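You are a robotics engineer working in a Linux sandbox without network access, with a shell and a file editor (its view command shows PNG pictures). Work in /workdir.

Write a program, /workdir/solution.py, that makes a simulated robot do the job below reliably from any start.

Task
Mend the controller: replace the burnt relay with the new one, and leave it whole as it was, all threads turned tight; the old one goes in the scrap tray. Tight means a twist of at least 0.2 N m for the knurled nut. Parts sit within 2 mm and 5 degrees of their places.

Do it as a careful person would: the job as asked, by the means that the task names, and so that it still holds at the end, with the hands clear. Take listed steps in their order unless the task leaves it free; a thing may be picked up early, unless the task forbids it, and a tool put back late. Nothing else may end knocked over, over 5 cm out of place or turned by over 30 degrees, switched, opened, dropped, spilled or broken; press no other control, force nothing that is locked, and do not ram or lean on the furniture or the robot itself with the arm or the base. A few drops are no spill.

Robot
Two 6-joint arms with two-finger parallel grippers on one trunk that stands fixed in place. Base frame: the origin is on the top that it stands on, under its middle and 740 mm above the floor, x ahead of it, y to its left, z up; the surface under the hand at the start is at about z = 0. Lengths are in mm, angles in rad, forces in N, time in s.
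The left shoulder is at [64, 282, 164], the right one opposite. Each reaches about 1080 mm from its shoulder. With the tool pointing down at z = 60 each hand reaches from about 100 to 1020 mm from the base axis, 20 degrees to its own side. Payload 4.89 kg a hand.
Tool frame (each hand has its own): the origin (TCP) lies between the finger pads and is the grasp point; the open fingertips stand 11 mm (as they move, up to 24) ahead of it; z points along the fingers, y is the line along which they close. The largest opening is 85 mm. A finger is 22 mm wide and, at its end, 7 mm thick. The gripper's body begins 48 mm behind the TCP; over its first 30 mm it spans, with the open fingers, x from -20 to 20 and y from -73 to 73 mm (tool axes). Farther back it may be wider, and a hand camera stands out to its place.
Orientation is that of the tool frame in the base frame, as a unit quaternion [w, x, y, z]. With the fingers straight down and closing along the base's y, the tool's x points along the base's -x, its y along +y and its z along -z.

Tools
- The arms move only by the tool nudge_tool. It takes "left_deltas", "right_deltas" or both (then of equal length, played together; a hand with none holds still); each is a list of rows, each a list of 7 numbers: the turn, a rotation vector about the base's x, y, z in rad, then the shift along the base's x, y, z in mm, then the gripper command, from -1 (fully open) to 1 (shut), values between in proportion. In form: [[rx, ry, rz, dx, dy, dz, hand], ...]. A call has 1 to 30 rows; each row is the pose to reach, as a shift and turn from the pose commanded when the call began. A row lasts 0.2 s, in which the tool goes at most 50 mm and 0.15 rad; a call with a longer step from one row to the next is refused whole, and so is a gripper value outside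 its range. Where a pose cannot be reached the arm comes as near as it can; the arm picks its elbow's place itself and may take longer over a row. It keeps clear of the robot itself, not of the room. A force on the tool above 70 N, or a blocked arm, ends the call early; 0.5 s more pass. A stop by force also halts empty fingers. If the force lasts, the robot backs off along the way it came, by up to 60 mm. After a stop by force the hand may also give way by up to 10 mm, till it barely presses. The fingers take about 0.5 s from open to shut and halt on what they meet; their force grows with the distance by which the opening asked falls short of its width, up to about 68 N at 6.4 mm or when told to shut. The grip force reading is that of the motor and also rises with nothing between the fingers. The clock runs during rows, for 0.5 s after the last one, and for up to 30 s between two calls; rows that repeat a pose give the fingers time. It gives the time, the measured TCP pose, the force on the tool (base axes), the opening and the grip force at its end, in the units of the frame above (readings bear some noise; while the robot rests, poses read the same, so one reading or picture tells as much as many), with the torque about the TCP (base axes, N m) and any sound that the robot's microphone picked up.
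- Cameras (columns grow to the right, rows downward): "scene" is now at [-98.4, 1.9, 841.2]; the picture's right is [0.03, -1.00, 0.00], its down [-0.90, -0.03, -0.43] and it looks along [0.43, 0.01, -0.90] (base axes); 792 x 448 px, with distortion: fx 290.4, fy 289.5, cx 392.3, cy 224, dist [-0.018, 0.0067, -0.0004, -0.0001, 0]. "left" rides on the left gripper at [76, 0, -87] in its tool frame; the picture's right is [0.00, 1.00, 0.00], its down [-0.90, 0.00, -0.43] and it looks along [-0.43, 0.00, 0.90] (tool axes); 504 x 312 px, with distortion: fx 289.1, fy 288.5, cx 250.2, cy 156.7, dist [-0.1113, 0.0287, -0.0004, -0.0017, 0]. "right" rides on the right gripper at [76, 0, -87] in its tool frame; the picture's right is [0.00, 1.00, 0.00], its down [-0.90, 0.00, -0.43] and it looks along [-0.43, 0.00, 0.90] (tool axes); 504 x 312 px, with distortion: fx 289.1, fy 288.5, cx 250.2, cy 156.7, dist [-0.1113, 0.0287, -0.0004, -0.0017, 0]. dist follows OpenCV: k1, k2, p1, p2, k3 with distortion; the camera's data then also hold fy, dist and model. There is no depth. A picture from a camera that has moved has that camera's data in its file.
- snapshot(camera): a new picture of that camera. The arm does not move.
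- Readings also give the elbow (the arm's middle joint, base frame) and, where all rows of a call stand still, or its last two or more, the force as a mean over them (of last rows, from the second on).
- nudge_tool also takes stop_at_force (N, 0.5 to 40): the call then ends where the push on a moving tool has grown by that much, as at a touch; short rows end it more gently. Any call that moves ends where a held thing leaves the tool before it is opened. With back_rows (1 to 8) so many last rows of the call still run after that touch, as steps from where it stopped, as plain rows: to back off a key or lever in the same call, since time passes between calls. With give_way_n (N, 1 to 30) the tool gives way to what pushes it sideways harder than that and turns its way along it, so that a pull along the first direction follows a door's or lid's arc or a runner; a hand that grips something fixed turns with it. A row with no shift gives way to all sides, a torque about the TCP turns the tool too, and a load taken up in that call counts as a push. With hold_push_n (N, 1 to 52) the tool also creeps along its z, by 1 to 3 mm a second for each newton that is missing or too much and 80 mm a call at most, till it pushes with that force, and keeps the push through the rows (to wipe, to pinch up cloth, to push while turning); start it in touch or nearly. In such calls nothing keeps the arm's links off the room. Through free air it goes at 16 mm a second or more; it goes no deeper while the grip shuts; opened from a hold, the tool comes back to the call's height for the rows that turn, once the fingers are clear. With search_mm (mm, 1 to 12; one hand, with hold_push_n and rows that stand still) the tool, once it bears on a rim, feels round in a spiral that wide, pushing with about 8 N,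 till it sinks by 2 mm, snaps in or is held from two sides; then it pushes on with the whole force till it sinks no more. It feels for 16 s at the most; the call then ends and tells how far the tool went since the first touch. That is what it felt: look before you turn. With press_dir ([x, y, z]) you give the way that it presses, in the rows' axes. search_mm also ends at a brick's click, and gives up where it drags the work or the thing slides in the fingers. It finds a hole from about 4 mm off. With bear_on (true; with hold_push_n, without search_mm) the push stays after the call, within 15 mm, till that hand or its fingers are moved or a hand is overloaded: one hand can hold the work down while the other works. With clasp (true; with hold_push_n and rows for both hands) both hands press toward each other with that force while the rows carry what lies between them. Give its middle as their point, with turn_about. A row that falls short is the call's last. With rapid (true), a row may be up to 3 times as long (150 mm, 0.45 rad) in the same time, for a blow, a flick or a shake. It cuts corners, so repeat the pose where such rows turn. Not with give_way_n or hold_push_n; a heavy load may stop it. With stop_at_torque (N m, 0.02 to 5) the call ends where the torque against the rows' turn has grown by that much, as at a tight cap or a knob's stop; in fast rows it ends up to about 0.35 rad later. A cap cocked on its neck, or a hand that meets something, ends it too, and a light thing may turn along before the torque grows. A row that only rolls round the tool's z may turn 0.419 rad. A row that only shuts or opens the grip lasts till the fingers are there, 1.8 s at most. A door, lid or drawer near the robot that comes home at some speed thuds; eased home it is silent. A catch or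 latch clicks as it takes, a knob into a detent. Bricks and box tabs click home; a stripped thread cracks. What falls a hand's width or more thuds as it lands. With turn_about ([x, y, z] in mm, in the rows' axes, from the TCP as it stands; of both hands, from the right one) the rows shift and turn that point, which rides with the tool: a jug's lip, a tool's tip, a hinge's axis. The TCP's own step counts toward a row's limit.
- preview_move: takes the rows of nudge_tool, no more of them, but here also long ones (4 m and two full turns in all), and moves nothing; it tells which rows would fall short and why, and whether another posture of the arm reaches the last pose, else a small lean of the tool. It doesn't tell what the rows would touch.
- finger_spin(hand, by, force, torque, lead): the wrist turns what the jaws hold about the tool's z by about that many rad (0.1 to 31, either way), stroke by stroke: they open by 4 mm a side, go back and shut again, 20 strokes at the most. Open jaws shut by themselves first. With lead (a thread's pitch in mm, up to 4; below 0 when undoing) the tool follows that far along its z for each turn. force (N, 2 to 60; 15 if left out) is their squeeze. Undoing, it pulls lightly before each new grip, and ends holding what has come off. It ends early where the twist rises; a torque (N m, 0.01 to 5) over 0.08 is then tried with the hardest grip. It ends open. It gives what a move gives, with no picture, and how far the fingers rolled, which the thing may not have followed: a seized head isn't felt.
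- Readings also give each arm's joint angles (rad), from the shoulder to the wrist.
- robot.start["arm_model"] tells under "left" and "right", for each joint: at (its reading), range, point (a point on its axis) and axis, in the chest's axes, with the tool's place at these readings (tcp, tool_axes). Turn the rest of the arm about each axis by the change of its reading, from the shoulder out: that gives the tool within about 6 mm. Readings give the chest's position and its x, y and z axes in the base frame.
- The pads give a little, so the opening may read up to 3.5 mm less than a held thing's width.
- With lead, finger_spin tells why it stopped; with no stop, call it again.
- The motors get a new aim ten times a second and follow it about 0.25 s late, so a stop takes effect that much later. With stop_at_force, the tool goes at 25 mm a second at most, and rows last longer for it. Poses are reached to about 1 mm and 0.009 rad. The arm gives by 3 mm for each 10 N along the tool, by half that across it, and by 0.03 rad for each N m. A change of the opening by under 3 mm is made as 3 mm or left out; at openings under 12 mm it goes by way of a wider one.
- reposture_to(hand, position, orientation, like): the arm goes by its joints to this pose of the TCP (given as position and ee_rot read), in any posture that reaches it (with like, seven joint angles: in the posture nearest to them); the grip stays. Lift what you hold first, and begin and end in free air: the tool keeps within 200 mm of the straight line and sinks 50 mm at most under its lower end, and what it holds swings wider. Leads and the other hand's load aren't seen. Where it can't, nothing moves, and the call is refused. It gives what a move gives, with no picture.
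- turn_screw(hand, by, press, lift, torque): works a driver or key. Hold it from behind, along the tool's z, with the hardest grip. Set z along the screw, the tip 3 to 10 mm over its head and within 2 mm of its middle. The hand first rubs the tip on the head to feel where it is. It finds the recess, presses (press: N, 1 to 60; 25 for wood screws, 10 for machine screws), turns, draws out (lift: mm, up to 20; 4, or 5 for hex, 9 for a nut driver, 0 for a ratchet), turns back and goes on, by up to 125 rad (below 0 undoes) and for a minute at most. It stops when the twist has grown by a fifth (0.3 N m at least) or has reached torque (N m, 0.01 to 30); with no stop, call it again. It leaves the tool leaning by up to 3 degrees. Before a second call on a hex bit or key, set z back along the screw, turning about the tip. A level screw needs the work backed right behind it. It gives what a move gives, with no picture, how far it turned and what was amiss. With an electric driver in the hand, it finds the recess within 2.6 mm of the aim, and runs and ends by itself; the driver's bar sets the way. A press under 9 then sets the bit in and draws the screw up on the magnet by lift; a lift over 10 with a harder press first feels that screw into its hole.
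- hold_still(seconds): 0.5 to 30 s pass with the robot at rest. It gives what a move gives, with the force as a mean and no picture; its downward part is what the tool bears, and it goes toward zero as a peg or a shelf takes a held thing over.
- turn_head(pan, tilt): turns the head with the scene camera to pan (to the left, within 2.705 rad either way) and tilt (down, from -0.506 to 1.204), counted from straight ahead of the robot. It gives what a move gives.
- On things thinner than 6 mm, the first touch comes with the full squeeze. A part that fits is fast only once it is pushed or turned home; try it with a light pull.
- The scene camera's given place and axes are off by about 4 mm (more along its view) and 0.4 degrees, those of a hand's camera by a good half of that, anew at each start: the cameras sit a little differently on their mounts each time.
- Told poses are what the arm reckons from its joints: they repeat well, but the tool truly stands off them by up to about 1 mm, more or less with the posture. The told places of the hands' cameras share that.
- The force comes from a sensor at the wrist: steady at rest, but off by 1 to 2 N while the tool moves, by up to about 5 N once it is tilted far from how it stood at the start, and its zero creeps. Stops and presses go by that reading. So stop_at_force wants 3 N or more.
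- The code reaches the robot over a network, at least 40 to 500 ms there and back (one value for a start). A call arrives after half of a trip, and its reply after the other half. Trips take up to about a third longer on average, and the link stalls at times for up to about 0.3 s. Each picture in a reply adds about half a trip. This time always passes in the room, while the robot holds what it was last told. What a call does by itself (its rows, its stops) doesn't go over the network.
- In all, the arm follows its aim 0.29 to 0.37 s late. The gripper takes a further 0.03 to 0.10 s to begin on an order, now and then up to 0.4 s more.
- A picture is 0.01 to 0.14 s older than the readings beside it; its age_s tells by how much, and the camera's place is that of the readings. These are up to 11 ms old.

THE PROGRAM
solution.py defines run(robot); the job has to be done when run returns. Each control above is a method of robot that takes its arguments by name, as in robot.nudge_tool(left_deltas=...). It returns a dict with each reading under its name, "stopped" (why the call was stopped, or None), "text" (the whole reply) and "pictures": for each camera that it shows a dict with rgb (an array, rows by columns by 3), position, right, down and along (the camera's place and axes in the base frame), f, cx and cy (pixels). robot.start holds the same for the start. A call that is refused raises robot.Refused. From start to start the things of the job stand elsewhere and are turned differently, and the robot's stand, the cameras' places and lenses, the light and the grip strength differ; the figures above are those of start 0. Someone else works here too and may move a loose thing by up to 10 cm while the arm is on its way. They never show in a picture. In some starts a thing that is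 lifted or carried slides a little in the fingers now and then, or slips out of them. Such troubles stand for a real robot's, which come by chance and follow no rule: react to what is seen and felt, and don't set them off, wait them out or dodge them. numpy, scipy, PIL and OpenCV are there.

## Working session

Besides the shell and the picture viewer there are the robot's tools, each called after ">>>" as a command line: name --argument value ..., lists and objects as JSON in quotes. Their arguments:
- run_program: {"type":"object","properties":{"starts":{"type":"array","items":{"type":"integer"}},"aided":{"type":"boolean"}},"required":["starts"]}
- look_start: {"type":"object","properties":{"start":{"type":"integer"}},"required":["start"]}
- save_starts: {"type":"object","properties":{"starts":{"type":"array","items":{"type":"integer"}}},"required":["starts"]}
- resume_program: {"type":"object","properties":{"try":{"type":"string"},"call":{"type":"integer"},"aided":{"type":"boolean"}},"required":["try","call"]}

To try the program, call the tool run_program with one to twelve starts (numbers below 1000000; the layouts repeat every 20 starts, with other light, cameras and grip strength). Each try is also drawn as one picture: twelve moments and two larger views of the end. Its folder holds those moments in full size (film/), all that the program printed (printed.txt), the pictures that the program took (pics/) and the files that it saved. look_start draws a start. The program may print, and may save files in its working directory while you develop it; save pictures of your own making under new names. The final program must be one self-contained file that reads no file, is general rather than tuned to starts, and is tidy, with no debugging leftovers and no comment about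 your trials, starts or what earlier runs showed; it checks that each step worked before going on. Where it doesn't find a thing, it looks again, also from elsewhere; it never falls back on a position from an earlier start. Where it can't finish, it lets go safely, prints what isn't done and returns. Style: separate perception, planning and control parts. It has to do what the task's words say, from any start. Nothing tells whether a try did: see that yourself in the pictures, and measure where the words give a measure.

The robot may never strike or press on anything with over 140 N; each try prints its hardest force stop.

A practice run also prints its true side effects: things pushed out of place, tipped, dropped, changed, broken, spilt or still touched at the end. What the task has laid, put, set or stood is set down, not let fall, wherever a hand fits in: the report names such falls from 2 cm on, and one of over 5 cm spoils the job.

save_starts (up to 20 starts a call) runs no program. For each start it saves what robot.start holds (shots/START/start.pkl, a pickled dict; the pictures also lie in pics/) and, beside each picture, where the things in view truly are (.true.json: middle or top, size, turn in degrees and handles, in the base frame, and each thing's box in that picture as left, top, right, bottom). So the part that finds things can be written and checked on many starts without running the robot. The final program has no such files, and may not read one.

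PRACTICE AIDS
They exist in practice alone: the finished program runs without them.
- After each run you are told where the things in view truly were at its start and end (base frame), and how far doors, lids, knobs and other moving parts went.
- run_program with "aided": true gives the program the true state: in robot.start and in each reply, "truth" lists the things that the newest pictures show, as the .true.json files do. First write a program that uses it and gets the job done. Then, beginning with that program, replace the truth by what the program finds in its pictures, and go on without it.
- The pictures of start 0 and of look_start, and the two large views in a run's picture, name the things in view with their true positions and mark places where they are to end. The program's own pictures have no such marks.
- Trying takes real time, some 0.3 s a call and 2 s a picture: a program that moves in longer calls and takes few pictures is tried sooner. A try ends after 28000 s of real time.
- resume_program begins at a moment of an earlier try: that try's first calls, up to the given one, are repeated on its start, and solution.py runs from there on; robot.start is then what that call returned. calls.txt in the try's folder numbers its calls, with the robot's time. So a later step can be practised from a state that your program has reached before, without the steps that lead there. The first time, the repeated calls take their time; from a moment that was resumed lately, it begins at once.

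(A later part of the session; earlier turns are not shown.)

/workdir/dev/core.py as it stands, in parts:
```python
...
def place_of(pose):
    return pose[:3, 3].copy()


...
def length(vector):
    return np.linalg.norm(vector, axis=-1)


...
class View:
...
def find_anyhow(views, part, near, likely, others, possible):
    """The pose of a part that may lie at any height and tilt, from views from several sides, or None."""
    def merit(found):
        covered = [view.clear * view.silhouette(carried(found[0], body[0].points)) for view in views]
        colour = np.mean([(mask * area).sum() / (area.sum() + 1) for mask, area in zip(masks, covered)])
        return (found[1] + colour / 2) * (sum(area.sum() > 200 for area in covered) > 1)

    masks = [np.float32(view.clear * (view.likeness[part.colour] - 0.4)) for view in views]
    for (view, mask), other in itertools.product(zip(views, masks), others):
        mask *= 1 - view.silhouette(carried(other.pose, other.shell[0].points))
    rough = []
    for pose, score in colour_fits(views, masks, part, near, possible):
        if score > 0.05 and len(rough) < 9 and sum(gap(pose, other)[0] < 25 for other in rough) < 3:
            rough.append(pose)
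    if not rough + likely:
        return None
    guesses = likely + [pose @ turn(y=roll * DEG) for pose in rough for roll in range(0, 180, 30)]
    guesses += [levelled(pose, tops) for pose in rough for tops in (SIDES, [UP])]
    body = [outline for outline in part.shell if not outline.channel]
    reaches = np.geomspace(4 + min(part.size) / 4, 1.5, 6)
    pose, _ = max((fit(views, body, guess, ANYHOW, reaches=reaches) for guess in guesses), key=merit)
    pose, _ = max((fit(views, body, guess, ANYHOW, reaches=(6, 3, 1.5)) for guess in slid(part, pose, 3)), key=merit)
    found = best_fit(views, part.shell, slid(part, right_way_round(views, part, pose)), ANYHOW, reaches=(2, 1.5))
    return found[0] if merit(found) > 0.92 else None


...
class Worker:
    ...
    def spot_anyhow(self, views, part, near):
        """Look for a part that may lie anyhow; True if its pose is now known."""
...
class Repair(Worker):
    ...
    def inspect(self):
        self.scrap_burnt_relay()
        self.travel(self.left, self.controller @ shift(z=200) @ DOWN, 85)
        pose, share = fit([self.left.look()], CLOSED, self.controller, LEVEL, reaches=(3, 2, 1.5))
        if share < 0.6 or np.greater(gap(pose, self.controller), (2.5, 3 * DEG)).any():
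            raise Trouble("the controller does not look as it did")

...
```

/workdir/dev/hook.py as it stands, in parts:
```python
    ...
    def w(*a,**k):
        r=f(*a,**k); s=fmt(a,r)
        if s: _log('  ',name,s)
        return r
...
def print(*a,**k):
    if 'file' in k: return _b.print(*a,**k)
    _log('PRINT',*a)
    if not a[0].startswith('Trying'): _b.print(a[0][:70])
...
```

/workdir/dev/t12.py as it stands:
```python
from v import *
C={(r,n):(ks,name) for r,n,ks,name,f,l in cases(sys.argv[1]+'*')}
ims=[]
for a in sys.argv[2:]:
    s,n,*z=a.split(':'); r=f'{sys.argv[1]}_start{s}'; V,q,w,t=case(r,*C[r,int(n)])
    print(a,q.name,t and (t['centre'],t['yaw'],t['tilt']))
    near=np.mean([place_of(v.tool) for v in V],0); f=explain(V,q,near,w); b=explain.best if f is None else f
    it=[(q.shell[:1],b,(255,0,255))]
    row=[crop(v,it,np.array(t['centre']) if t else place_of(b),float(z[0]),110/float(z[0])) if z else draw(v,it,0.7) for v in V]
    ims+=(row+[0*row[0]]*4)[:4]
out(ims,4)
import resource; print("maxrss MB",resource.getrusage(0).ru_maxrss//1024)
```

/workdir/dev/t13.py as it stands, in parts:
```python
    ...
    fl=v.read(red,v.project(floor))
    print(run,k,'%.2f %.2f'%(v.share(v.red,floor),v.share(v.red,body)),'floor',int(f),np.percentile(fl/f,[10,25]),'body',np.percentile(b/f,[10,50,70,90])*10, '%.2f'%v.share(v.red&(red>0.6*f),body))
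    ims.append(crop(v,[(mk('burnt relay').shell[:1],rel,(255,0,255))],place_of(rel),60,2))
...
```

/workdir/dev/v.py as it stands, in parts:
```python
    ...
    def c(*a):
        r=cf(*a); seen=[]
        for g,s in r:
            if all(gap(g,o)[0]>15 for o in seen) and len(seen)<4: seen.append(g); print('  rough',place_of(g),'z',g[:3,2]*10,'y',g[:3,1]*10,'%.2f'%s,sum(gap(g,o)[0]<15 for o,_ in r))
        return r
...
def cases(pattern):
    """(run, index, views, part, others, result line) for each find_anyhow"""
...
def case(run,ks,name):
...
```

```bash
cd /workdir && cp -r dev/src dev/src_038; dev/S 038; KEEP=1 W=110 dev/L 038_start73 "TROUBLE the nut slipped" 1 400 | grep -E "TROUBLE|find|T knurled|look_over<look_for l" | grep -v "^P" | cut -c1-80 | sed 's/travel<look_over<look_for//; s/ e \[.*//' | head -70
```

```text
start73: nut slipped @travel<set_aside<take_off_nut 445,39,124; nut slipped @travel<start_nut<screw_on 516,-76,118; nut cannot be found
start77: fingers did not get nut
start78: nut does not come off
start79: 
start80: 
start81: 
start82: nut slipped @travel<set_aside<take_off_nut 324,185,124
start83: bar slipped @travel<put_back 195,-70,116; nut slipped @travel<start_nut<screw_on 448,140,133
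start84: fingers did not get bar
start85: lid does not go over studs; a move was stopped: stopped in row 7 (left hand): arm was 
start86: bar does not go over studs
start87: 
TROUBLE the nut slipped out of the fingers
 T knurled nut [439.0, 2.0, 7.0] 120.0 180 [0.0, 14.0]
 find_anyhow nut [439.4 1.3 7.4] r[146.4 -102.2 0.2] tilt 179
 T knurled nut [440.0, 2.0, 7.0] 119.0 180 [0.0, 14.0]
 find_gripped nut [6.2 -0. 18.5] d[0. 0. 0.]
 T knurled nut [450.0, 41.0, 35.0] -22.0 104 [17.0, 54.0]
 find_carried nut d[-2. 0. 2.] dr[0. -0. -0.] at [450.3 40.6 33.1]
 T knurled nut [453.0, 38.0, 13.0] 5.0 90 [-2.0, 28.0]
 find_anyhow nut [454.4 36.9 13.] r[-55.5 -84.3 -77.3] tilt 91
 T knurled nut [454.0, 38.0, 13.0] 6.0 90 [-2.0, 28.0]
 find_gripped nut [-0.5 -0. 18.5] d[0. 0. 0.]
 T knurled nut [529.0, -80.0, 31.0] 55.0 14 [20.0, 41.0]
 find_carried nut d[0. 0. 0.] dr[0. -0. -0.] at [529.4 -80.3 30.3]
 T knurled nut [528.0, -83.0, 7.0] 56.0 0 [0.0, 14.0]
 find_anyhow nut [528.6 -83.5 6.6] r[-1.7 1.6 -124.] tilt 2
 find_gripped lid [0.3 -0.3 50.8] d[0.2 -0.3 0.]
 find_carried lid d[0.1 0.2 -0.2] dr[-0. -0. 0.] at [169.3 120.3 46.5]
 find_gripped bar [-0.5 -0. 20.] d[-0.1 -0. 0.]
 find_carried bar d[-0.3 0. -0.9] dr[0. -0. 0.] at [430. 99.5 28.1]
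STEP find_burnt_relay 540.2 cpu 38
C 542.7 travel<measure_base<find_burnt_relay l [320.4 121.6 134.9]
 find_gripped old relay [-1.6 -0. 21.5] d[-0.4 -0. 0.2]
 find_carried old relay d[-0. 0. -0.1] dr[0. 0. 0.] at [344.7 -120.9 46.8]
C 618.6  l [450.5 -24.4 170.2]
 find new relay [451.4 -39.9 21.] r[0. 0. 174.1]
 find new relay None
C 625.0  l [450.9 -24.7 169.9]
 find new relay [451.5 -39.6 21.] r[0. 0. 174.]
 find new relay [451.4 -40. 21.] r[0. 0. 174.5]
 find_gripped new relay [-0.1 0.3 20.7] d[0.3 0.3 0.]
 find_carried new relay d[-0. -0. 1.8] dr[0. -0. 0.] at [320.5 109.5 90.6]
 find bar [430.1 99.4 5.] r[0. 0. 0.4]
 find_gripped bar [-0. -0.4 20.6] d[0. -0.4 -0.]
 find_carried bar d[-0.1 0.1 0.5] dr[0. 0. 0.] at [320.5 109.4 94.7]
 find lid [170.2 120.1 24.5] r[0. 0. 0.4]
 find_gripped lid [0.2 -0.1 50.5] d[0.4 -0.1 -0.]
 find_carried lid d[-0.1 0. 0.3] dr[0. 0. 0.] at [320.1 109.4 114.5]
 find nut [349.1 299.6 7.] r[0. 0. 0.1]
 T knurled nut [348.0, 300.0, 7.0] 66.0 0 [0.0, 14.0]
 find_gripped nut [0.1 0. 19.2] d[-0.4 0. 0.]
 T knurled nut [320.0, 181.0, 98.0] 76.0 0 [91.0, 106.0]
 find_carried nut d[0. -0. -0.2] dr[-0. 0. 0.] at [320.1 181.2 98.7]
 T knurled nut [320.0, 182.0, 78.0] 152.0 0 [71.0, 85.0]
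 find nut [528.6 -83.2 7.] r[-0. -0. -122.1]
 find_gripped nut [0.7 0.3 18.6] d[0.1 0.3 -0.]
TROUBLE the nut slipped out of the fingers
 T knurled nut [537.0, -102.0, 13.0] 19.0 90 [-3.0, 29.0]
 find_anyhow nut None
 find nut None
 find nut None
 find nut None
 find nut None
 find_anyhow nut None
 find nut None
 find nut None
 find nut None
 find nut None
C 918.1  l [636.5 -90.5 169.8]
C 922.3  l [506.2 14.3 170.1]
C 925.6  l [455.9 13.4 169.8]
C 928.8  l [395.9 -90.3 169.9]
C 932.0  l [456.3 -193.8 169.7]
C 936.7  l [563.2 -186.8 169.8]
C 941.9  l [646.3 -90.4 170.3]
C 948.2  l [667.1 -54.2 169.8]
C 953.6  l [497.1 144.7 170.4]
C 957.6  l [503.4 202.5 169.9]
C 961.6  l [368.3 166.2 169.8]
 find_anyhow nut [321.2 181.4 78.] r[-0.1 -1.3 -135.5] tilt 1
 find nut None
```

```bash
cd /workdir/dev && python t12.py 038 73:3:45 73:4:45
```

```text
73:3:45 nut ([528.0, -83.0, 7.0], 56.0, 0)
  rough [528.7 -87.3  14.3] z [-2.1  8.5 -4.8] y [-3.   4.1  8.6] 0.46 200
  best [528.6 -83.5   6.5] z [ 0.3 -0.  10. ] y [ 1.8 -9.8 -0.1] 0.91
73:4:45 nut ([537.0, -102.0, 13.0], 19.0, 90)
  rough [ 540.1 -105.8   13.4] z [-4.2  9.  -0.7] y [-3.7 -1.   9.3] 0.44 200
  best [ 537.7 -101.9   13. ] z [ 3.3 -9.4  0.1] y [ 3.4  1.1 -9.3] 0.71
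maxrss MB 249
```

View /workdir/dev/out.png

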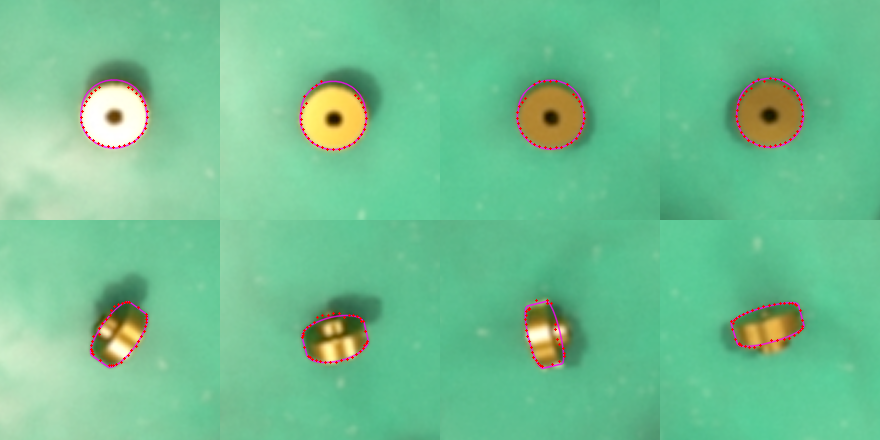

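```bash
cd /workdir/dev && cat > t28.py <<'E'
from v import *
import inspect,multiprocessing as mp
src=inspect.getsource(core.find_anyhow).replace("    return found[0] if merit(found) > 0.92 else None","    LAST[:]=found[0],found[1],merit(found)\n    return found[0]")
core.LAST=[]; exec(src,core.__dict__)
def one(c):
    r,n,ks,name,f,l=c
    try: V,q,w,t=case(r,ks,name)
    except Exception as e: return
    core.LAST[:]=[]; near=np.mean([place_of(v.tool) for v in V],0); ok=w.spot_anyhow(V,q,near)
    if not core.LAST: print(r,n,name.split()[-1],'none',t and t['centre'],flush=True); return
    p,s,m=core.LAST; e=length(place_of(p)-t['centre']) if t else 999
    print(r,n,name.split()[-1],'other' if not ok else 'true' if e<(14 if name=='lid' else 8) else 'false','%.2f %.2f'%(m,s),'%.0f'%e,place_of(p).round(),flush=True)
C=[c for c in cases('0[23]*') if c[0]>='026']
with mp.Pool(2) as P_: P_.map(one,C,1)
E
python - <<'E'
from v import *
print(len([c for c in cases('0[23]*') if c[0]>='026']))
E
OMP_NUM_THREADS=1 nohup python t28.py > /tmp/t28.txt 2>&1 &
cd /workdir; W=120 dev/L 038_start78 "TROUBLE the nut does not come" 70 0 | grep -E "roll<unscrew|STEP|refine" | awk 'NR%2==0' | cut -c1-110; W=120 dev/L 038_start78 "TROUBLE the nut does not come" 0 30 | grep -E "unscrew|STEP|refine" | head -16
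```

```text
116
C 149.1 roll<unscrew<take_off_nut l [269.8 81.3 97.6] e [-0.6 0.2 -0.] F [-0.9 0. 0.4] w 37.2 
C 166.2 roll<unscrew<take_off_nut l [270.1 81.5 98.8] e [-0.3 0.4 0.3] F [-0.4 0.7 0.5] w 35.9 
C 179.4 roll<unscrew<take_off_nut l [269.5 81.3 99.3] e [-0.9 0.2 -0.2] F [-0.5 0. 0.2] w 36.4 
C 192.6 roll<unscrew<take_off_nut l [269.9 81.3 100.2] e [-0.5 0.2 -0.2] F [-0.4 -0.2 0.2] w 36.4 
C 205.8 roll<unscrew<take_off_nut l [269.8 81.3 101.] e [-0.6 0.2 -0.3] F [-0.8 -0.3 0.4] w 36.9 
C 219.1 roll<unscrew<take_off_nut l [269.7 81.4 101.9] e [-0.7 0.3 -0.3] F [-1.2 0.4 0.2] w 36.9 
C 232.3 roll<unscrew<take_off_nut l [269.8 81.4 102.6] e [-0.6 0.3 -0.5] F [-0.7 0.1 0.3] w 36.9 
C 245.7 roll<unscrew<take_off_nut l [269.5 81.4 103.4] e [-0.9 0.3 -0.3] F [-0.1 -0.3 -0.5] w 36.4 
C 258.9 roll<unscrew<take_off_nut l [269.7 81.3 103.4] e [-0.7 0.2 -0.3] F [-1.7 0.3 0.9] w 36.4 
C 272.1 roll<unscrew<take_off_nut l [270. 81.4 103.4] e [-0.4 0.3 -0.3] F [0.1 0.1 0.3] w 36.4 
C 285.4 roll<unscrew<take_off_nut l [269.9 81.9 104.1] e [-0.5 0.8 0.4] F [-0.7 -0.4 0.5] w 35.9 
C 298.6 roll<unscrew<take_off_nut l [269.7 81.6 103.8] e [-0.7 0.5 0.1] F [-0.3 -0.3 -0.4] w 37.2 
C 303.1 travel<reach_for_nut<unscrew l [269.5 81.7 148.8] e [-0.9 0.6 0.1] F [0.3 -0.5 -0.4] w 37.2 
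P v020 left reach_for_nut<unscrew<take_off_nut
 fit refine [273.5 79.9 85.] r[0. 0. 0.2] 0.82
C 305.4 settle<reach_for_nut<unscrew l [272.8 80. 119.7] e [-0.7 0.1 -0.] F [-1.1 0. 0.3] w 37.2 
C 307.2 feel<reach_for_nut<unscrew l [273.1 80.1 103.8] e [-0.4 0.2 0.1] F [0. -0.1 0.2] w 37.2 
C 308.9 settle<reach_for_nut<unscrew l [273.1 80.1 103.9] e [-0.4 0.2 0.2] F [0.2 -0.5 0.5] w 37.2 
C 310.3 set_opening<unscrew<take_off_nut l [273. 80. 104.] e [-0.5 0.1 0.3] F [-0.1 0.8 1.5] w 25.2 
C 315.0 roll<unscrew<take_off_nut l [270.1 81.7 103.6] e [-3.4 1.8 -2.1] F [-8.3 3.7 -3.] w 25.2 
C 316.2 unscrew<take_off_nut l [270.1 81.6 103.6] e [-3.4 1.7 -0.1] F [-10.8 4.4 2.3] w 25.2 
C 318.6 set_opening<unscrew<take_off_nut l [269.5 81.8 103.] e [-4. 1.9 -0.7] F [-0.4 -0.5 0.9] w 35.9 
C 323.0 roll<unscrew<take_off_nut l [272.8 80.1 103.7] e [-0.7 0.2 -0.] F [-0.8 -0.1 -0.4] w 35.9 
C 324.5 set_opening<unscrew<take_off_nut l [272.6 79.9 104.] e [-0.9 -0. 0.3] F [-0.9 -3. -1.] w 25.2 
C 329.1 roll<unscrew<take_off_nut l [272.1 79.5 104.9] e [-1.4 -0.4 -0.8] F [-4. -4.8 -2.4] w 25.2 
P v021 left note_load<unscrew<take_off_nut
C 331.6 unscrew<take_off_nut l [272.5 79. 105.4] e [-1. -0.9 -4.3] F [-0.8 -7.3 -12.2] w 25.2 
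C 333.1 unscrew<take_off_nut l [272. 79.5 104.6] e [-1.5 -0.4 -1.1] F [-2.3 -4.2 -3.2] w 25.2 
```

```bash
cd /workdir; KEEP=1 W=130 dev/L 038_start78 "STEP take_off_nut" 0 22 | grep -v "^P" | sed 's/<take_off_nut//'; echo ...; KEEP=1 W=120 dev/L 038_start78 "TROUBLE the nut does not come" 5 75 | grep -E "T knurled|roll<|STEP|refine|TROUBLE" | sed 's/<unscrew<take_off_nut//'| head -36
```

```text
STEP take_off_nut 116.7 cpu 7
C 123.0 travel<reach_for_nut<unscrew l [305.2 172.3 170.1] e [-0.3 0.1 0.1] F [0.8 -0.5 0.2] w 36.9 
C 127.8 travel<reach_for_nut<unscrew l [268.5 81.4 141.7] e [-1.1 0.6 -0.] F [-0.2 0.1 1.2] w 36.9 
 fit refine [270.4 81.1 78.] r[0. 0. -0.1] 1.00
C 130.2 settle<reach_for_nut<unscrew l [269.7 81.6 113.1] e [-0.7 0.5 0.4] F [-0.5 -0.3 0.5] w 36.9 
C 132.1 feel<reach_for_nut<unscrew l [269.4 81.7 97.3] e [-1. 0.6 0.6] F [-0.3 0. 0.4] w 36.9 
C 133.7 settle<reach_for_nut<unscrew l [269.4 81.7 97.5] e [-1. 0.6 0.8] F [-0.5 -0.1 0.9] w 36.9 
C 135.1 set_opening<unscrew l [269.4 81.5 97.6] e [-1. 0.4 0.9] F [-1.5 -0.1 1.6] w 25.5 
C 139.8 roll<unscrew l [269.8 81.1 98.1] e [-0.6 0. -1.5] F [0.3 -2.1 -3.6] w 25.5 
C 141.9 unscrew l [270.1 81.4 96.9] e [-0.3 0.3 -0.7] F [-0.6 -0.2 -2.3] w 25.5 
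C 144.6 set_opening<unscrew l [270.2 81.6 95.5] e [-0.2 0.5 -2.1] F [-0.5 -0.8 -0.1] w 37.2 
C 149.1 roll<unscrew l [269.8 81.3 97.6] e [-0.6 0.2 -0.] F [-0.9 0. 0.4] w 37.2 
C 150.5 set_opening<unscrew l [269.7 81.3 97.6] e [-0.7 0.2 -0.] F [-1.2 -0.2 1.1] w 25.5 
C 155.2 roll<unscrew l [269.7 81.2 98.3] e [-0.7 0.1 -2.2] F [-2.5 -0.9 -1.1] w 25.5 
 T finned lid [270.0, 10.0, 56.0] -90.0 1 [22.0, 91.0]
 T knurled nut [270.0, 82.0, 80.0] -151.0 1 [73.0, 87.0]
 T knurled nut [270.0, -62.0, 79.0] -90.0 1 [71.0, 86.0]
 T controller base [270.0, 10.0, 45.0] -90.0 1 [10.0, 79.0]
 find_gripped nut [2.1 -0.5 16.5] d[1.7 -0.5 0.]
C 157.7 unscrew l [269.7 80.4 100.7] e [-0.7 -0.7 -3.8] F [-0.2 -7.5 -12.4] w 25.5 
C 159.1 unscrew l [269.8 80.6 99.4] e [-0.6 -0.5 -1.1] F [-2.3 -3.4 -5.8] w 25.5 
...
C 291.4 roll l [269.8 81.3 104.3] e [-0.6 0.2 -1.4] F [-2.5 -1.2 -4.7] w 25.2 
C 298.6 roll l [269.7 81.6 103.8] e [-0.7 0.5 0.1] F [-0.3 -0.3 -0.4] w 37.2 
TROUBLE the nut does not come off
 T knurled nut [270.0, 82.0, 78.0] -130.0 0 [71.0, 85.0]
 fit refine [273.5 79.9 85.] r[0. 0. 0.2] 0.82
C 315.0 roll l [270.1 81.7 103.6] e [-3.4 1.8 -2.1] F [-8.3 3.7 -3.] w 25.2 
C 323.0 roll l [272.8 80.1 103.7] e [-0.7 0.2 -0.] F [-0.8 -0.1 -0.4] w 35.9 
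C 329.1 roll l [272.1 79.5 104.9] e [-1.4 -0.4 -0.8] F [-4. -4.8 -2.4] w 25.2 
 T knurled nut [271.0, 82.0, 80.0] -98.0 0 [73.0, 87.0]
 T knurled nut [271.0, -62.0, 79.0] -90.0 0 [72.0, 86.0]
C 340.6 roll l [273.1 80.3 103.6] e [-0.4 0.4 -0.1] F [-0.1 -0.6 0.1] w 35.9 
C 346.7 roll l [272. 79.2 104.3] e [-1.5 -0.7 -1.4] F [-3.4 -6.7 -2.6] w 25.2 
C 354.3 roll l [272.7 80.2 103.9] e [-0.8 0.3 0.2] F [-0.5 -0.4 0.3] w 35.9 
C 360.4 roll l [271.9 79.4 104.6] e [-1.6 -0.5 -1.1] F [-3.9 -4.9 -2.4] w 25.2 
C 368.0 roll l [272.7 80.3 104.] e [-0.8 0.4 0.3] F [-0.8 0. 0.5] w 35.9 
C 374.1 roll l [271.8 79.5 104.6] e [-1.7 -0.4 -1.1] F [-3.8 -3.8 -2.1] w 25.2 
C 381.6 roll l [272.6 80.3 103.6] e [-0.9 0.4 -0.1] F [-0.7 0. 0.3] w 35.9 
C 387.6 roll l [271.8 79.4 104.4] e [-1.7 -0.5 -1.3] F [-3.4 -4.5 -2.] w 25.2 
 T knurled nut [270.0, 82.0, 83.0] 142.0 0 [76.0, 90.0]
C 399.4 roll l [272.5 80.3 103.6] e [-1. 0.4 -0.1] F [-0.2 -0.2 0.6] w 35.9 
C 405.4 roll l [271.6 79.1 104.5] e [-1.9 -0.8 -1.2] F [-4.7 -4.5 -3.1] w 25.2 
C 413.0 roll l [272.7 80.1 103.3] e [-0.8 0.2 -0.4] F [0.3 -0.1 -0.1] w 35.9 
C 419.1 roll l [272.2 79.3 105.4] e [-1.3 -0.6 -0.3] F [-3.9 -3.2 0.] w 25.2 
 T knurled nut [271.0, 83.0, 86.0] 83.0 1 [79.0, 93.0]
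 T knurled nut [268.0, 182.0, 32.0] 82.0 1 [25.0, 39.0]
STEP take_off_nut 435.4 cpu 8
```

```bash
cd /workdir; KEEP=1 W=130 dev/L 038_start78 "STEP take_off_nut" -7 19 2 | grep -v "^P" | sed 's/<take_off_nut//'; echo; KEEP=1 W=130 dev/L 038_start78 "STEP take_off_nut" -23 38 | grep -v "^P" | sed 's/<take_off_nut//'; python3 - <<'E'
import glob,collections
c=collections.Counter()
for f in sorted(glob.glob('runs/0[23]*/log.txt')):
    n=0
    for l in open(f):
        if l.startswith('STEP'):
            if n: c[(n+1)//2]+=1
            if n>17: print(f,(n+1)//2)
            n=0
        if 'roll<unscrew' in l: n+=1
print(sorted(c.items()))
E
ls runs/038_start78 | head -5; sed -n 60,64p runs/038_start78/calls.txt
```

```text
C 450.5 settle<reach_for_nut<unscrew l [269.9 -63. 112.5] e [-0.1 -0.2 -0.2] F [-1. -0.6 0.6] w 38.0 
C 452.4 feel<reach_for_nut<unscrew l [270.2 -63.2 96.6] e [0.2 -0.4 -0.1] F [-1. 0.2 -0.1] w 38.0 
C 454.0 settle<reach_for_nut<unscrew l [270.2 -63.2 96.7] e [0.2 -0.4 -0.] F [-0.4 0.2 0.3] w 38.0 
C 455.4 set_opening<unscrew l [270.1 -63.3 96.8] e [0.1 -0.5 0.1] F [-1.2 1.4 1.7] w 25.5 
C 460.1 roll<unscrew l [270.1 -62.8 98.] e [0.1 -0. -1.6] F [0.3 -3.8 -3.3] w 25.5 
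C 461.3 unscrew l [270.1 -63. 97.7] e [0.1 -0.2 0.1] F [-0.3 -1.3 0.1] w 25.5 
C 463.0 set_opening<unscrew l [270.1 -63. 97.7] e [0.1 -0.2 0.1] F [-0.5 -0.4 0.3] w 35.9 
C 467.4 roll<unscrew l [270.2 -63.1 97.5] e [0.2 -0.3 -0.1] F [-0.7 0.7 0.3] w 35.9 
C 468.9 set_opening<unscrew l [270.2 -63.1 97.6] e [0.2 -0.3 -0.] F [-0.6 0.3 0.1] w 25.5 
C 473.5 roll<unscrew l [270.3 -62.9 98.9] e [0.3 -0.1 -1.6] F [-1.4 -1.6 -3.6] w 25.5 
C 474.8 unscrew l [270.3 -63.1 98.5] e [0.3 -0.3 -0.] F [-0.6 -1.1 1.] w 25.5 
C 476.2 set_opening<unscrew l [270.4 -63.1 98.5] e [0.4 -0.3 -0.] F [-1. -0.3 0.9] w 35.9 
C 480.7 roll<unscrew l [270.5 -62.7 98.4] e [0.5 0.1 -0.1] F [-0.5 0.2 0.7] w 35.9 

C 160.3 unscrew l [269.8 81.7 97.5] e [-0.6 0.6 -1.] F [-2.1 -0.3 -2.9] w 25.5 
C 161.8 set_opening<unscrew l [270.2 81.6 98.6] e [-0.2 0.5 0.1] F [-0.5 -0.4 -0.2] w 35.9 
C 166.2 roll<unscrew l [270.1 81.5 98.8] e [-0.3 0.4 0.3] F [-0.4 0.7 0.5] w 35.9 
C 167.7 set_opening<unscrew l [270. 81.5 98.9] e [-0.4 0.4 0.4] F [-0.2 0. 0.9] w 25.5 
C 172.3 roll<unscrew l [269.7 81.4 99.5] e [-0.7 0.3 -2.] F [0.3 -0.9 -3.1] w 25.5 
C 173.5 unscrew l [269.7 81.4 99.4] e [-0.7 0.3 -0.1] F [-0.6 1.2 0.] w 25.5 
C 175.0 set_opening<unscrew l [269.7 81.4 99.4] e [-0.7 0.3 -0.1] F [0.2 -0.1 0.1] w 36.4 
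C 179.4 roll<unscrew l [269.5 81.3 99.3] e [-0.9 0.2 -0.2] F [-0.5 0. 0.2] w 36.4 
C 180.9 set_opening<unscrew l [269.6 81.4 99.3] e [-0.8 0.3 -0.2] F [-0.4 0.8 0.6] w 25.5 
C 185.5 roll<unscrew l [269.5 81.3 100.3] e [-0.9 0.2 -2.1] F [-0.3 -1.7 -4.1] w 26.0 
C 186.8 unscrew l [269.5 81.4 100.2] e [-0.9 0.3 -0.2] F [-0.2 0.6 0.1] w 26.0 
C 188.2 set_opening<unscrew l [269.4 81.4 100.2] e [-1. 0.3 -0.2] F [-0.4 -0.9 0.6] w 36.4 
C 192.6 roll<unscrew l [269.9 81.3 100.2] e [-0.5 0.2 -0.2] F [-0.4 -0.2 0.2] w 36.4 
C 194.1 set_opening<unscrew l [269.8 81.2 100.3] e [-0.6 0.1 -0.1] F [-0.7 -0.3 0.9] w 26.0 
C 198.7 roll<unscrew l [269.8 81.4 101.2] e [-0.6 0.3 -2.1] F [-0.4 -0.7 -3.4] w 26.0 
C 199.9 unscrew l [269.7 81.4 101.1] e [-0.7 0.3 -0.2] F [-1. 0.5 0.4] w 26.0 
runs/038_start78/log.txt 20
[(1, 1), (7, 186), (20, 1)]
calls.txt
film
film.png
log.txt
map.pkl
60 110.4 s nudge_tool
61 112.4 s nudge_tool
62 113.0 s preview_move
63 116.7 s nudge_tool
64 117.1 s snapshot
```

```bash
cd /workdir; cat /tmp/t28.txt | head -150; ls dev dev/src; pgrep -af t28
```

```text
027_start2 1 nut true 1.03 0.87 1 [ 285. -140.    8.]
027_start2 0 nut true 0.97 0.87 1 [ 285. -141.    8.]
027_start2 2 nut true 1.03 0.87 1 [ 285. -140.    7.]
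027_start2 3 nut true 1.00 0.85 1 [ 285. -140.    8.]
027_start2 4 nut true 1.03 0.88 1 [ 285. -140.    7.]
027_start2 5 nut true 1.11 0.91 1 [ 342. -182.    7.]
dev:
D
L
S
V
base.py
build.sh
core.py
drop.py
drop2.py
e1.py
e10.py
e11.py
e12.py
e13.py
e14.py
e15.py
e16.py
e17.py
e18.py
e19.py
e2.py
e20.py
e21.py
e22.py
e23.py
e24.py
e25.py
e26.py
e27.py
e3.py
e4.py
e5.py
e6.py
e7.py
e8.py
e9.py
ed.py
g1.py
hook.py
masks.py
mkres.py
mont.py
out.png
pr.sh
rect.py
res.py
showmap.py
src
src_024
src_025
src_029
src_033
src_036
src_038
t1.py
t10.py
t11.py
t12.py
t13.py
t14.py
t15.py
t16.py
t17.py
t18.py
t19.py
t2.py
t20.py
t21.py
t22.py
t23.py
t24.py
t25.py
t26.py
t27.py
t28.py
t3.py
t4.py
t5.py
t6.py
t7.py
t8.py
t9.py
u1.py
u2.py
u3.py
u4.py
u5.py
unused.py
v.py
x1.py
x2.py
x3.py
x4.py
x5.py
x6.py

dev/src:
a_head.py
b_parts.py
c_view.py
d_find.py
e_plan.py
f_control.py
g_work.py
h_job.py
```

```bash
cd /workdir; cat dev/src/a_head.py dev/src/b_parts.py dev/src/c_view.py
```

```text
"""Replace the controller's burnt relay with the new one and close the controller again.

In this order: geometry, the parts, perception, planning, control, the handling of parts and the job itself.
Lengths are in mm, angles in rad, forces in N; a pose is a 4 x 4 matrix in the base frame.
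"""
import contextlib
import copy
import itertools
from dataclasses import dataclass, replace
from functools import partial

import cv2
import numpy as np
from scipy import ndimage
from scipy.spatial import ConvexHull
from scipy.spatial.transform import Rotation

# ======================================================================================
# Geometry
# ======================================================================================

DEG = np.pi / 180
UP = np.array([0.0, 0.0, 1.0])
SIDES = np.r_[np.eye(3), -np.eye(3)]


def shift(x=0.0, y=0.0, z=0.0):
    pose = np.eye(4)
    pose[:3, 3] = x, y, z
    return pose


def turn(x=0.0, y=0.0, z=0.0):
    """The pose that turns by the rotation vector (x, y, z)."""
    pose = np.eye(4)
    pose[:3, :3] = cv2.Rodrigues(np.array([x, y, z], float))[0]
    return pose


def inv(pose):
    return np.linalg.inv(pose)


def place_of(pose):
    return pose[:3, 3].copy()


def turn_of(pose):
    return Rotation.from_matrix(pose[:3, :3]).as_rotvec()


def moved_to(pose, place):
    return shift(*(place - pose[:3, 3])) @ pose


def carried(pose, points):
    return np.asarray(points, float) @ pose[:3, :3].T + pose[:3, 3]


def about(point, rotation):
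    """The given rotation, carried out about a point."""
    return shift(*point) @ rotation @ shift(*-np.asarray(point, float))


def bearing(vector):
    return np.arctan2(vector[1], vector[0])


def wrapped(angle):
    return (angle + np.pi) % (2 * np.pi) - np.pi


def length(vector):
    return np.linalg.norm(vector, axis=-1)


def swing(a, b):
    """The shortest rotation vector that takes the unit vector a to b."""
    axis = np.cross(a, b)
    return axis * np.arctan2(length(axis), a @ b) / max(length(axis), 1e-9)


def levelled(pose, tops=SIDES, up=UP):
    """The pose turned so that the top that points nearest to `up` lies level."""
    normals = np.asarray(tops) @ pose[:3, :3].T
    return about(place_of(pose), turn(*swing(normals[(normals @ up).argmax()], UP))) @ pose


def gap(a, b):
    """Distance and angle between two poses."""
    return length(a[:3, 3] - b[:3, 3]), length(turn_of(inv(a) @ b))


def corners(xs, ys, zs):
    return np.array(list(itertools.product(xs, ys, zs)), float)


def circle(radius, x=0.0, y=0.0, z=0.0, count=36):
    angles = np.arange(count) * 2 * np.pi / count
    return np.c_[x + radius * np.cos(angles), y + radius * np.sin(angles), np.full(count, z)]


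DOWN = turn(y=np.pi)                    # fingers straight down, camera on the -x side
ACROSS = turn(z=np.pi / 2) @ DOWN       # fingers closing along x, camera on the -y side


class Trouble(Exception):
    """A step has not worked."""


class Blocked(Trouble):
    """An arm could not go where it was sent."""


class Lost(Trouble):
    """Something was looked for everywhere and not found."""


# ======================================================================================
# The parts
# ======================================================================================
# A part's frame lies in the middle of its body, with y along its length and z up.
# The controller's frame lies on the bench under its middle; its labelled front faces -x.

STUD_YS, STUD_TOP = (72.0, -72.0), 78.0
SOCKET_YS = (-44.0, 0.0, 44.0)
BOARD_Z = 23.6
RELAY_SEAT, BAR_SEAT, LID_SEAT, NUT_SEAT = 45.0, 63.0, 46.5, 78.0
THREAD_PITCH = 1.0
NUT_WIDTH, NUT_BITE = 25.5, 5.0
TRAY_FLOOR = 4.0


@dataclass
class Outline:
    """The convex outline of some points of a part, to be laid on a picture's edges."""
    points: np.ndarray
    channel: str = None         # in which the inside is lighter; None takes any change of colour
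    facing: np.ndarray = None   # of a flat face that is seen from this side only
    lowest: float = -np.inf     # what lies lower on the part is left out


@dataclass
class Grip:
    """A way to hold a part."""
    axis: np.ndarray            # along which the fingers close
    width: float
    bite: float                 # how far the fingertips go past the spot
    spot: tuple = (0, 0, 0)
    play: float = 0.0           # how far the spot may be moved along the part's length
    cost: float = 0.0           # of a grip that is for want of room only


@dataclass(eq=False)
class Part:
    name: str
    size: tuple
    colour: str
    outlines: list              # as seen from above; the first one frames the whole top
    shell: list = ()            # as seen from any side; the first one is the silhouette
    grips: list = ()            # the usual one first
    tops: np.ndarray = (UP,)    # the faces that may be up when it is laid aside
    legs: float = 0.0           # what stands out below the body
    hole_mouth: float = 0.0     # height over the middle at which a stud enters it
    bulk: list = ()             # boxes that it fills, if not just its body
    seat: np.ndarray = None     # where it belongs, in the controller's frame
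    pose: np.ndarray = None
    fitted: bool = True         # sits in the controller
    fallen: bool = False        # may lie anywhere and anyhow

    def box(self):
        x, y, z = np.array(self.size) / 2
        return (-x, x), (-y, y), (-z - self.legs, z)

    def grip_of(self, tool):
        """The grip that a tool at this pose has."""
        return max(self.grips, key=lambda grip: abs(tool[:3, 1] @ self.pose[:3, :3] @ grip.axis))

    def opening_for(self, tool):
        return self.grip_of(tool).width + (10 if self.fallen else 15)

    def lowest(self, pose):
        points = corners(*self.box()) if self.legs else np.concatenate([outline.points for outline in self.shell])
        return carried(pose, points)[:, 2].min()

    def resting(self, attitude, x, y, floor=0.0):
        """The part's pose when it rests on a floor, turned like `attitude`."""
        return shift(z=floor - self.lowest(attitude)) @ moved_to(attitude, (x, y, attitude[2, 3]))


def solid(points, faces=SIDES):
    """The outlines of a convex body: its silhouette and its flat faces."""
    return [Outline(points), *(Outline(points[points @ n > (points @ n).max() - 0.1], facing=n) for n in faces)]


def holes(ys, *zs):
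    return [Outline(circle(3.4, y=y, z=z, count=20), facing=UP * np.sign(z)) for y in ys for z in zs]


def make_nut(y):
    top, hub = circle(13.1, z=7), Outline(circle(6, z=-7), facing=-UP)
    return Part("nut", (26, 26, 14), "gold", [Outline(top, "red"), *holes([0], 7)],
                shell=[*solid(np.r_[top, circle(13.1, z=-1)], (UP, -UP)), hub, *holes([0], 7, -7)],
                grips=[Grip(axis, NUT_WIDTH, NUT_BITE) for axis in circle(1, count=24)[:12]],
                seat=shift(0, y, NUT_SEAT))


def make_lid():
    body = corners((-46.3, 46.3), (-88.4, 88.4), (-24.5, 24.5))
    fins = [Outline(corners((x - 1, x + 1), (-28, 28), [42.5]), "light", UP) for x in np.linspace(-17, 17, 7)]
    label = Outline(corners([-46.3], (-38.3, 38.3), (-12.8, 11.2)), "light", -SIDES[0])
    marks = fins + holes(STUD_YS, 24.5)
    return Part("lid", (92, 176, 49), "grey", [Outline(body, lowest=24.4), *marks], shell=[*solid(body), label, *marks],
                grips=[Grip(SIDES[0], 36, 6, (0, 0, 33.5), 15), Grip(UP, 49, -28, play=45)], hole_mouth=21.5,
                bulk=[((-46, 46), (-88, 88), (-24.5, 24.5)), ((-18, 18), (-28, 28), (24.5, 42.5))],
                seat=shift(z=LID_SEAT))


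def make_bar():
    prism = np.r_[corners((-9.1, 9.1), (-77, 77), (-5, 5)), corners((-6, 6), (-80, 80), (-5, 5))]
    return Part("bar", (18, 160, 10), "yellow", [Outline(prism, "warm"), *holes(STUD_YS, 5)],
                shell=solid(prism, SIDES[[0, 2, 3, 5]]) + holes(STUD_YS, 5, -5), tops=(UP, -UP),
                grips=[Grip(SIDES[0], 18, 3.5, play=45), Grip(UP, 10, 1, play=45)], hole_mouth=-5,
                seat=shift(z=BAR_SEAT))


def make_relay(name, seat=None):
    body = solid(corners((-13.7, 13.7), (-13.7, 13.7), (-12.8, 12.8)))
    return Part(name, (28, 28, 26), "grey", body, shell=body, tops=SIDES, legs=8,
                grips=[Grip(SIDES[0], 28, 3), Grip(SIDES[1], 28, 3), Grip(UP, 34, 3, (0, 0, -4), cost=400)],
                seat=seat, fitted=seat is not None)


def make_tray():
    walls = [((x, x + 3), (-62, 62), (-11, 11)) for x in (-48, 45)]
    walls += [((-48, 48), (y, y + 3), (-11, 11)) for y in (-62, 59)]
    return Part("tray", (96, 124, 22), "red", [Outline(corners((-48, 48), (-62, 62), (-11, 11)), "warm")],
                bulk=[((-48, 48), (-62, 62), (-11, TRAY_FLOOR - 11)), *walls], fitted=False)


CLOSED = ([Outline(o.points + [0, 0, LID_SEAT], o.channel, lowest=o.lowest + LID_SEAT)
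           for o in make_lid().outlines[:-2]]
          + [Outline(circle(13.1, y=y, z=NUT_SEAT + 7), "red") for y in STUD_YS])
BOARD = [Outline(corners((-37, 37), (-62, 62), [BOARD_Z]), "dark")]
PINS = corners((-6, 6), (-9, 9), (-17, -18.5, -20))
OPEN_CONTROLLER = [((-62, 62), (-112, 112), (0, 10)), ((-56, 56), (-98, 98), (0, 26)), ((-19, 19), (-64, 64), (0, 40)),
                   *(((-6, 6), (y - 6, y + 6), (0, STUD_TOP)) for y in STUD_YS)]


def fingertip(opening):
    """How far the fingertips stand ahead of the TCP."""
    return np.interp(opening, (0, 14, 28, 40, 60, 73, 85), (24.2, 24.2, 23.6, 22.5, 19, 15.5, 11))


# ======================================================================================
# Perception
# ======================================================================================

EDGE_CONTRAST = 2.5
LEVEL = (8, 8, 0, 0, 0, 10 * DEG)       # the freedom of a part that rests on a known floor
ANYHOW = (4, 4, 4, 10 * DEG, 10 * DEG, 10 * DEG)


class View:
    """A picture with its camera's pose, split into the colour classes that the job needs."""

    def __init__(self, picture, mount_error=None, tool=None, opening=None):
        camera = shift(*picture["position"])
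        camera[:3, :3] = np.array([picture[key] for key in ("right", "down", "along")]).T
        self.camera = camera if mount_error is None else camera @ mount_error
        self.tool = tool
        self.focal = np.array([picture["f"], picture.get("fy", picture["f"])])
        self.middle = np.array([picture["cx"], picture["cy"]])
        self.distortion = np.array(picture.get("dist", np.zeros(5)), float)

        self.rgb = cv2.GaussianBlur(np.asarray(picture["rgb"], np.float32), (0, 0), 0.7)
        red, green, blue = cv2.split(self.rgb)
        hue, saturation, value = cv2.split(cv2.cvtColor(self.rgb, cv2.COLOR_RGB2HSV))
        self.channels = {"light": (red + 2 * green + blue) / 4, "red": red, "warm": red - blue,
                         "dark": -red, "gold": (red + green) / 2 - blue}
        self.clear = np.ones(hue.shape, bool) if tool is None else ~self._fingers(opening)
        self.mat = self.clear & (abs(hue - 152) < 24) & (saturation > 0.33) & (value > 35)
        self.red = self.clear & (abs(hue - 180) > 166) & (saturation > 0.38) & (value > 45)
        self.yellow = self.clear & (abs(hue - 43) < 19) & (saturation > 0.45) & (value > 50)
        self.blue = self.clear & (abs(hue - 225) < 20) & (saturation > 0.45) & (value > 45)
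        self.gold = self.yellow | self.clear & (red > 235) & (green > 215)
        lightness = value / (np.median(value[self.mat]) if self.mat.any() else 150)
        self.grey = self.clear & (lightness < 1.05) & ~(self.mat | self.red | self.yellow | self.blue)
        # The parts' sides mirror the mat: yellow and gold ones stay short of blue, grey ones dark.
        brass = self.yellow | (blue < green / 2 - 4) & (red < 1.6 * green)
        dark = np.where(self.grey, 2.2 - 2 * lightness, self.mat * (3 - 6 * lightness)).clip(0, 1)
        in_tray = ndimage.binary_fill_holes(self.red) & ~self.red
        self.likeness = {"yellow": 1.0 * brass, "gold": np.maximum(brass, 0.7 * self.gold),
                         "grey": np.maximum(dark, in_tray)}

    def corrected(self, mount_error):
        view = copy.copy(self)
        view.camera = self.camera @ mount_error
        return view

    def project(self, points, camera=None):
        """The pixels (column, row) of points given in the base frame."""
        local = carried(inv(self.camera if camera is None else camera), points)
        depth = np.maximum(local[..., 2], 1.0)
        x, y = np.clip(local[..., 0] / depth, -2, 2), np.clip(local[..., 1] / depth, -2, 2)
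        k1, k2, p1, p2, k3 = self.distortion
        r = x * x + y * y
        radial = 1 + r * (k1 + r * (k2 + r * k3))
        bent = np.stack([x * radial + 2 * p1 * x * y + p2 * (r + 2 * x * x),
                         y * radial + 2 * p2 * x * y + p1 * (r + 2 * y * y)], axis=-1)
        return bent * self.focal + self.middle

    def rays(self, pixels):
        bent = (np.reshape(pixels, (-1, 1, 2)) - self.middle) / self.focal
        flat = cv2.undistortPoints(bent, np.eye(3), self.distortion)[:, 0]
        rays = np.c_[flat, np.ones(len(flat))] @ self.camera[:3, :3].T
        return rays / length(rays)[:, None]

    def on_level(self, pixels, height):
        """Where the pixels' rays meet the level plane at that height."""
        rays, eye = self.rays(pixels), place_of(self.camera)
        return eye + rays * (height - eye[2]) / np.minimum(rays[:, 2:], -0.05)

    @staticmethod
    def read(image, pixels):
        """The image's values at the pixels; 0 outside of the picture."""
        where = [pixels[..., 1], pixels[..., 0]]
        return ndimage.map_coordinates(image.astype(np.float32, copy=False), where, order=1)

    def share(self, mask, points):
        """Which share of the points in clear view falls on the mask."""
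        pixels = self.project(points)
        return self.read(mask, pixels).sum() / max(self.read(self.clear, pixels).sum(), 1.0)

    def silhouette(self, points):
        """The mask of what the convex body with these corners covers."""
        ring = cv2.convexHull(self.project(points).round().astype(np.int32))
        return cv2.fillConvexPoly(np.zeros(self.rgb.shape[:2], np.uint8), ring, 1)

    def _fingers(self, opening):
        mask = np.zeros(self.rgb.shape[:2], np.uint8)
        half, tip = opening / 2, fingertip(opening)
        finger = np.r_[corners((-12, 12), (half - 1, half + 12), [tip + 1]),
                       corners((-15, 15), (half - 1, half + 32), [tip - 48])]
        links = corners((-20, 20), (half - 1, 80), (tip - 48, -48))
        for part, side in itertools.product((finger, links), (-1, 1)):
            mask |= self.silhouette(carried(self.tool, part * [1, side, 1]))
        return cv2.dilate(mask, np.ones((5, 5), np.uint8)) > 0


def match_edges(view, outline, pose, reach):
    """Seek the picture's edges up to `reach` pixels from an outline that is laid over it.

    Gives the matched points of the outline, their normals and the found pixels, and how many
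    points were in view.
    """
    local = carried(inv(view.camera) @ pose, outline.points)
    flat = (local[:, :2] / np.maximum(local[:, 2:], 20.0) * view.focal).astype(np.float32)
    ring = cv2.convexHull(flat, returnPoints=False)[:, 0]
    counts = np.clip(length(flat[np.roll(ring, -1)] - flat[ring]) / 4, 1, 24).astype(int)
    side = np.repeat(np.arange(len(ring)), counts)
    first, last = outline.points[ring[side]], outline.points[np.roll(ring, -1)[side]]
    points = first + (last - first) * np.concatenate([(np.arange(n) + 0.5) / n for n in counts])[:, None]

    pixels = view.project(carried(pose, points))
    along = view.project(carried(pose, points + 0.01 * (last - first))) - pixels
    normals = np.c_[along[:, 1], -along[:, 0]] / (length(along)[:, None] + 1e-12)
    offsets = np.arange(-reach - 1.0, reach + 1.25, 0.5)
    lines = pixels[:, None] + offsets[None, :, None] * normals[:, None]
    clear = view.read(view.clear, lines) > 0.99
    if outline.channel:
        profile = view.read(view.channels[outline.channel], lines)
        fall = profile[:, :-2] - profile[:, 2:]
    else:
        profile = np.stack([view.read(plane, lines) for plane in cv2.split(view.rgb)], axis=-1)
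        fall = length(profile[:, :-2] - profile[:, 2:]) / 1.5
    fall = fall * (clear[:, :-2] & clear[:, 2:])
    before, at, after = fall[:, :-2], fall[:, 1:-1], fall[:, 2:]
    peaks = np.where((at >= before) & (at > after) & (at > EDGE_CONTRAST), at, 0)
    best = np.argmax(np.sqrt(peaks) / (1 + (offsets[2:-2] / reach) ** 2), axis=1)
    before, at, after, peak = (a[np.arange(len(best)), best] for a in (before, at, after, peaks))
    offset = offsets[2:-2][best] + 0.25 * (after - before) / np.maximum(2 * at - before - after, 1e-6)

    seen = clear[:, len(offsets) // 2] & (points[:, 2] > outline.lowest)
    if outline.facing is not None:
        to_eye = place_of(inv(pose) @ view.camera) - points
        seen &= to_eye @ outline.facing > 0.15 * length(to_eye)
    good = seen & (peak > 0)
    return points[good], normals[good], (pixels + offset[:, None] * normals)[good], seen.sum()


def match_all(views, outlines, pose, reach):
    matches, seen = [], 0
    for view in views:
        *found, counts = zip(*(match_edges(view, outline, pose, reach) for outline in outlines))
        matches.append((view, *map(np.concatenate, found)))
        seen += sum(counts)
    return matches, seen


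def edge_misses(matches, pose, camera_change=np.eye(4)):
    return np.concatenate([
        ((view.project(carried(pose, points), view.camera @ camera_change) - found) * normals).sum(1)
        for view, points, normals, found in matches])


def small_pose(step):
    return shift(*step[:3]) @ turn(*step[3:])


def robust_step(misses, doubt, scale):
    """The step that makes the misses least; `doubt` is how large each entry may well be."""
    doubt = np.asarray(doubt, float)
    start = misses(0 * doubt)
    slopes = np.array([(misses(1e-3 * row) - start) * 1e3 if row.any() else 0 * start
                       for row in np.diag(doubt)]).T
    step = np.zeros(len(doubt))
    for _ in range(8):
        weighted = slopes.T / (1 + ((start + slopes @ step) / scale) ** 2) / scale ** 2
        step = -np.linalg.solve(weighted @ slopes + np.eye(len(doubt)), weighted @ start)
    return step * doubt


def fit(views, outlines, guess, doubt, axes=np.eye(4), reaches=(10, 6, 3, 2, 1.5)):
    """Move the guess till its outlines lie on the pictures' edges.

    `doubt` gives the freedom along and about `axes`. Returns the pose and the share of the
    outlines' visible length that found an edge.
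    """
    pose = guess
    for reach in reaches:
        matches, seen = match_all(views, outlines, pose, reach)
        frame = moved_to(axes, place_of(pose))
        rest = inv(frame) @ pose
        step = robust_step(lambda s: edge_misses(matches, frame @ small_pose(s) @ rest), doubt, reach / 3)
        pose = frame @ small_pose(step) @ rest
    return pose, (abs(edge_misses(matches, pose)) < 1.0).sum() / max(seen, 12)


def best_fit(views, outlines, guesses, doubt, **options):
    return max((fit(views, outlines, guess, doubt, **options) for guess in guesses), key=lambda entry: entry[1])


def fit_camera_mount(views, outlines, pose):
    """How the camera truly sits on the hand, the pose of a level part seen from several sides, and its edge share."""
    doubt = [*LEVEL, 3, 3, 3, 0.4 * DEG, 0.4 * DEG, 0.4 * DEG]
    error = np.eye(4)
    for reach in (24, 18, 12, 8, 5, 3, 2, 1.5, 1.5):
        wide_enough = [outline for outline in outlines if np.ptp(outline.points[:, 0]) > 0.9 * reach]
        matches, _ = match_all([view.corrected(error) for view in views], wide_enough, pose, reach)
        step = robust_step(lambda s: edge_misses(matches, pose @ small_pose(s[:6]), small_pose(s[6:])),
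                           doubt, reach / 3)
        pose, error = pose @ small_pose(step[:6]), error @ small_pose(step[6:])
    return (error, *fit([view.corrected(error) for view in views], outlines, pose, LEVEL, reaches=(1.5,)))
```

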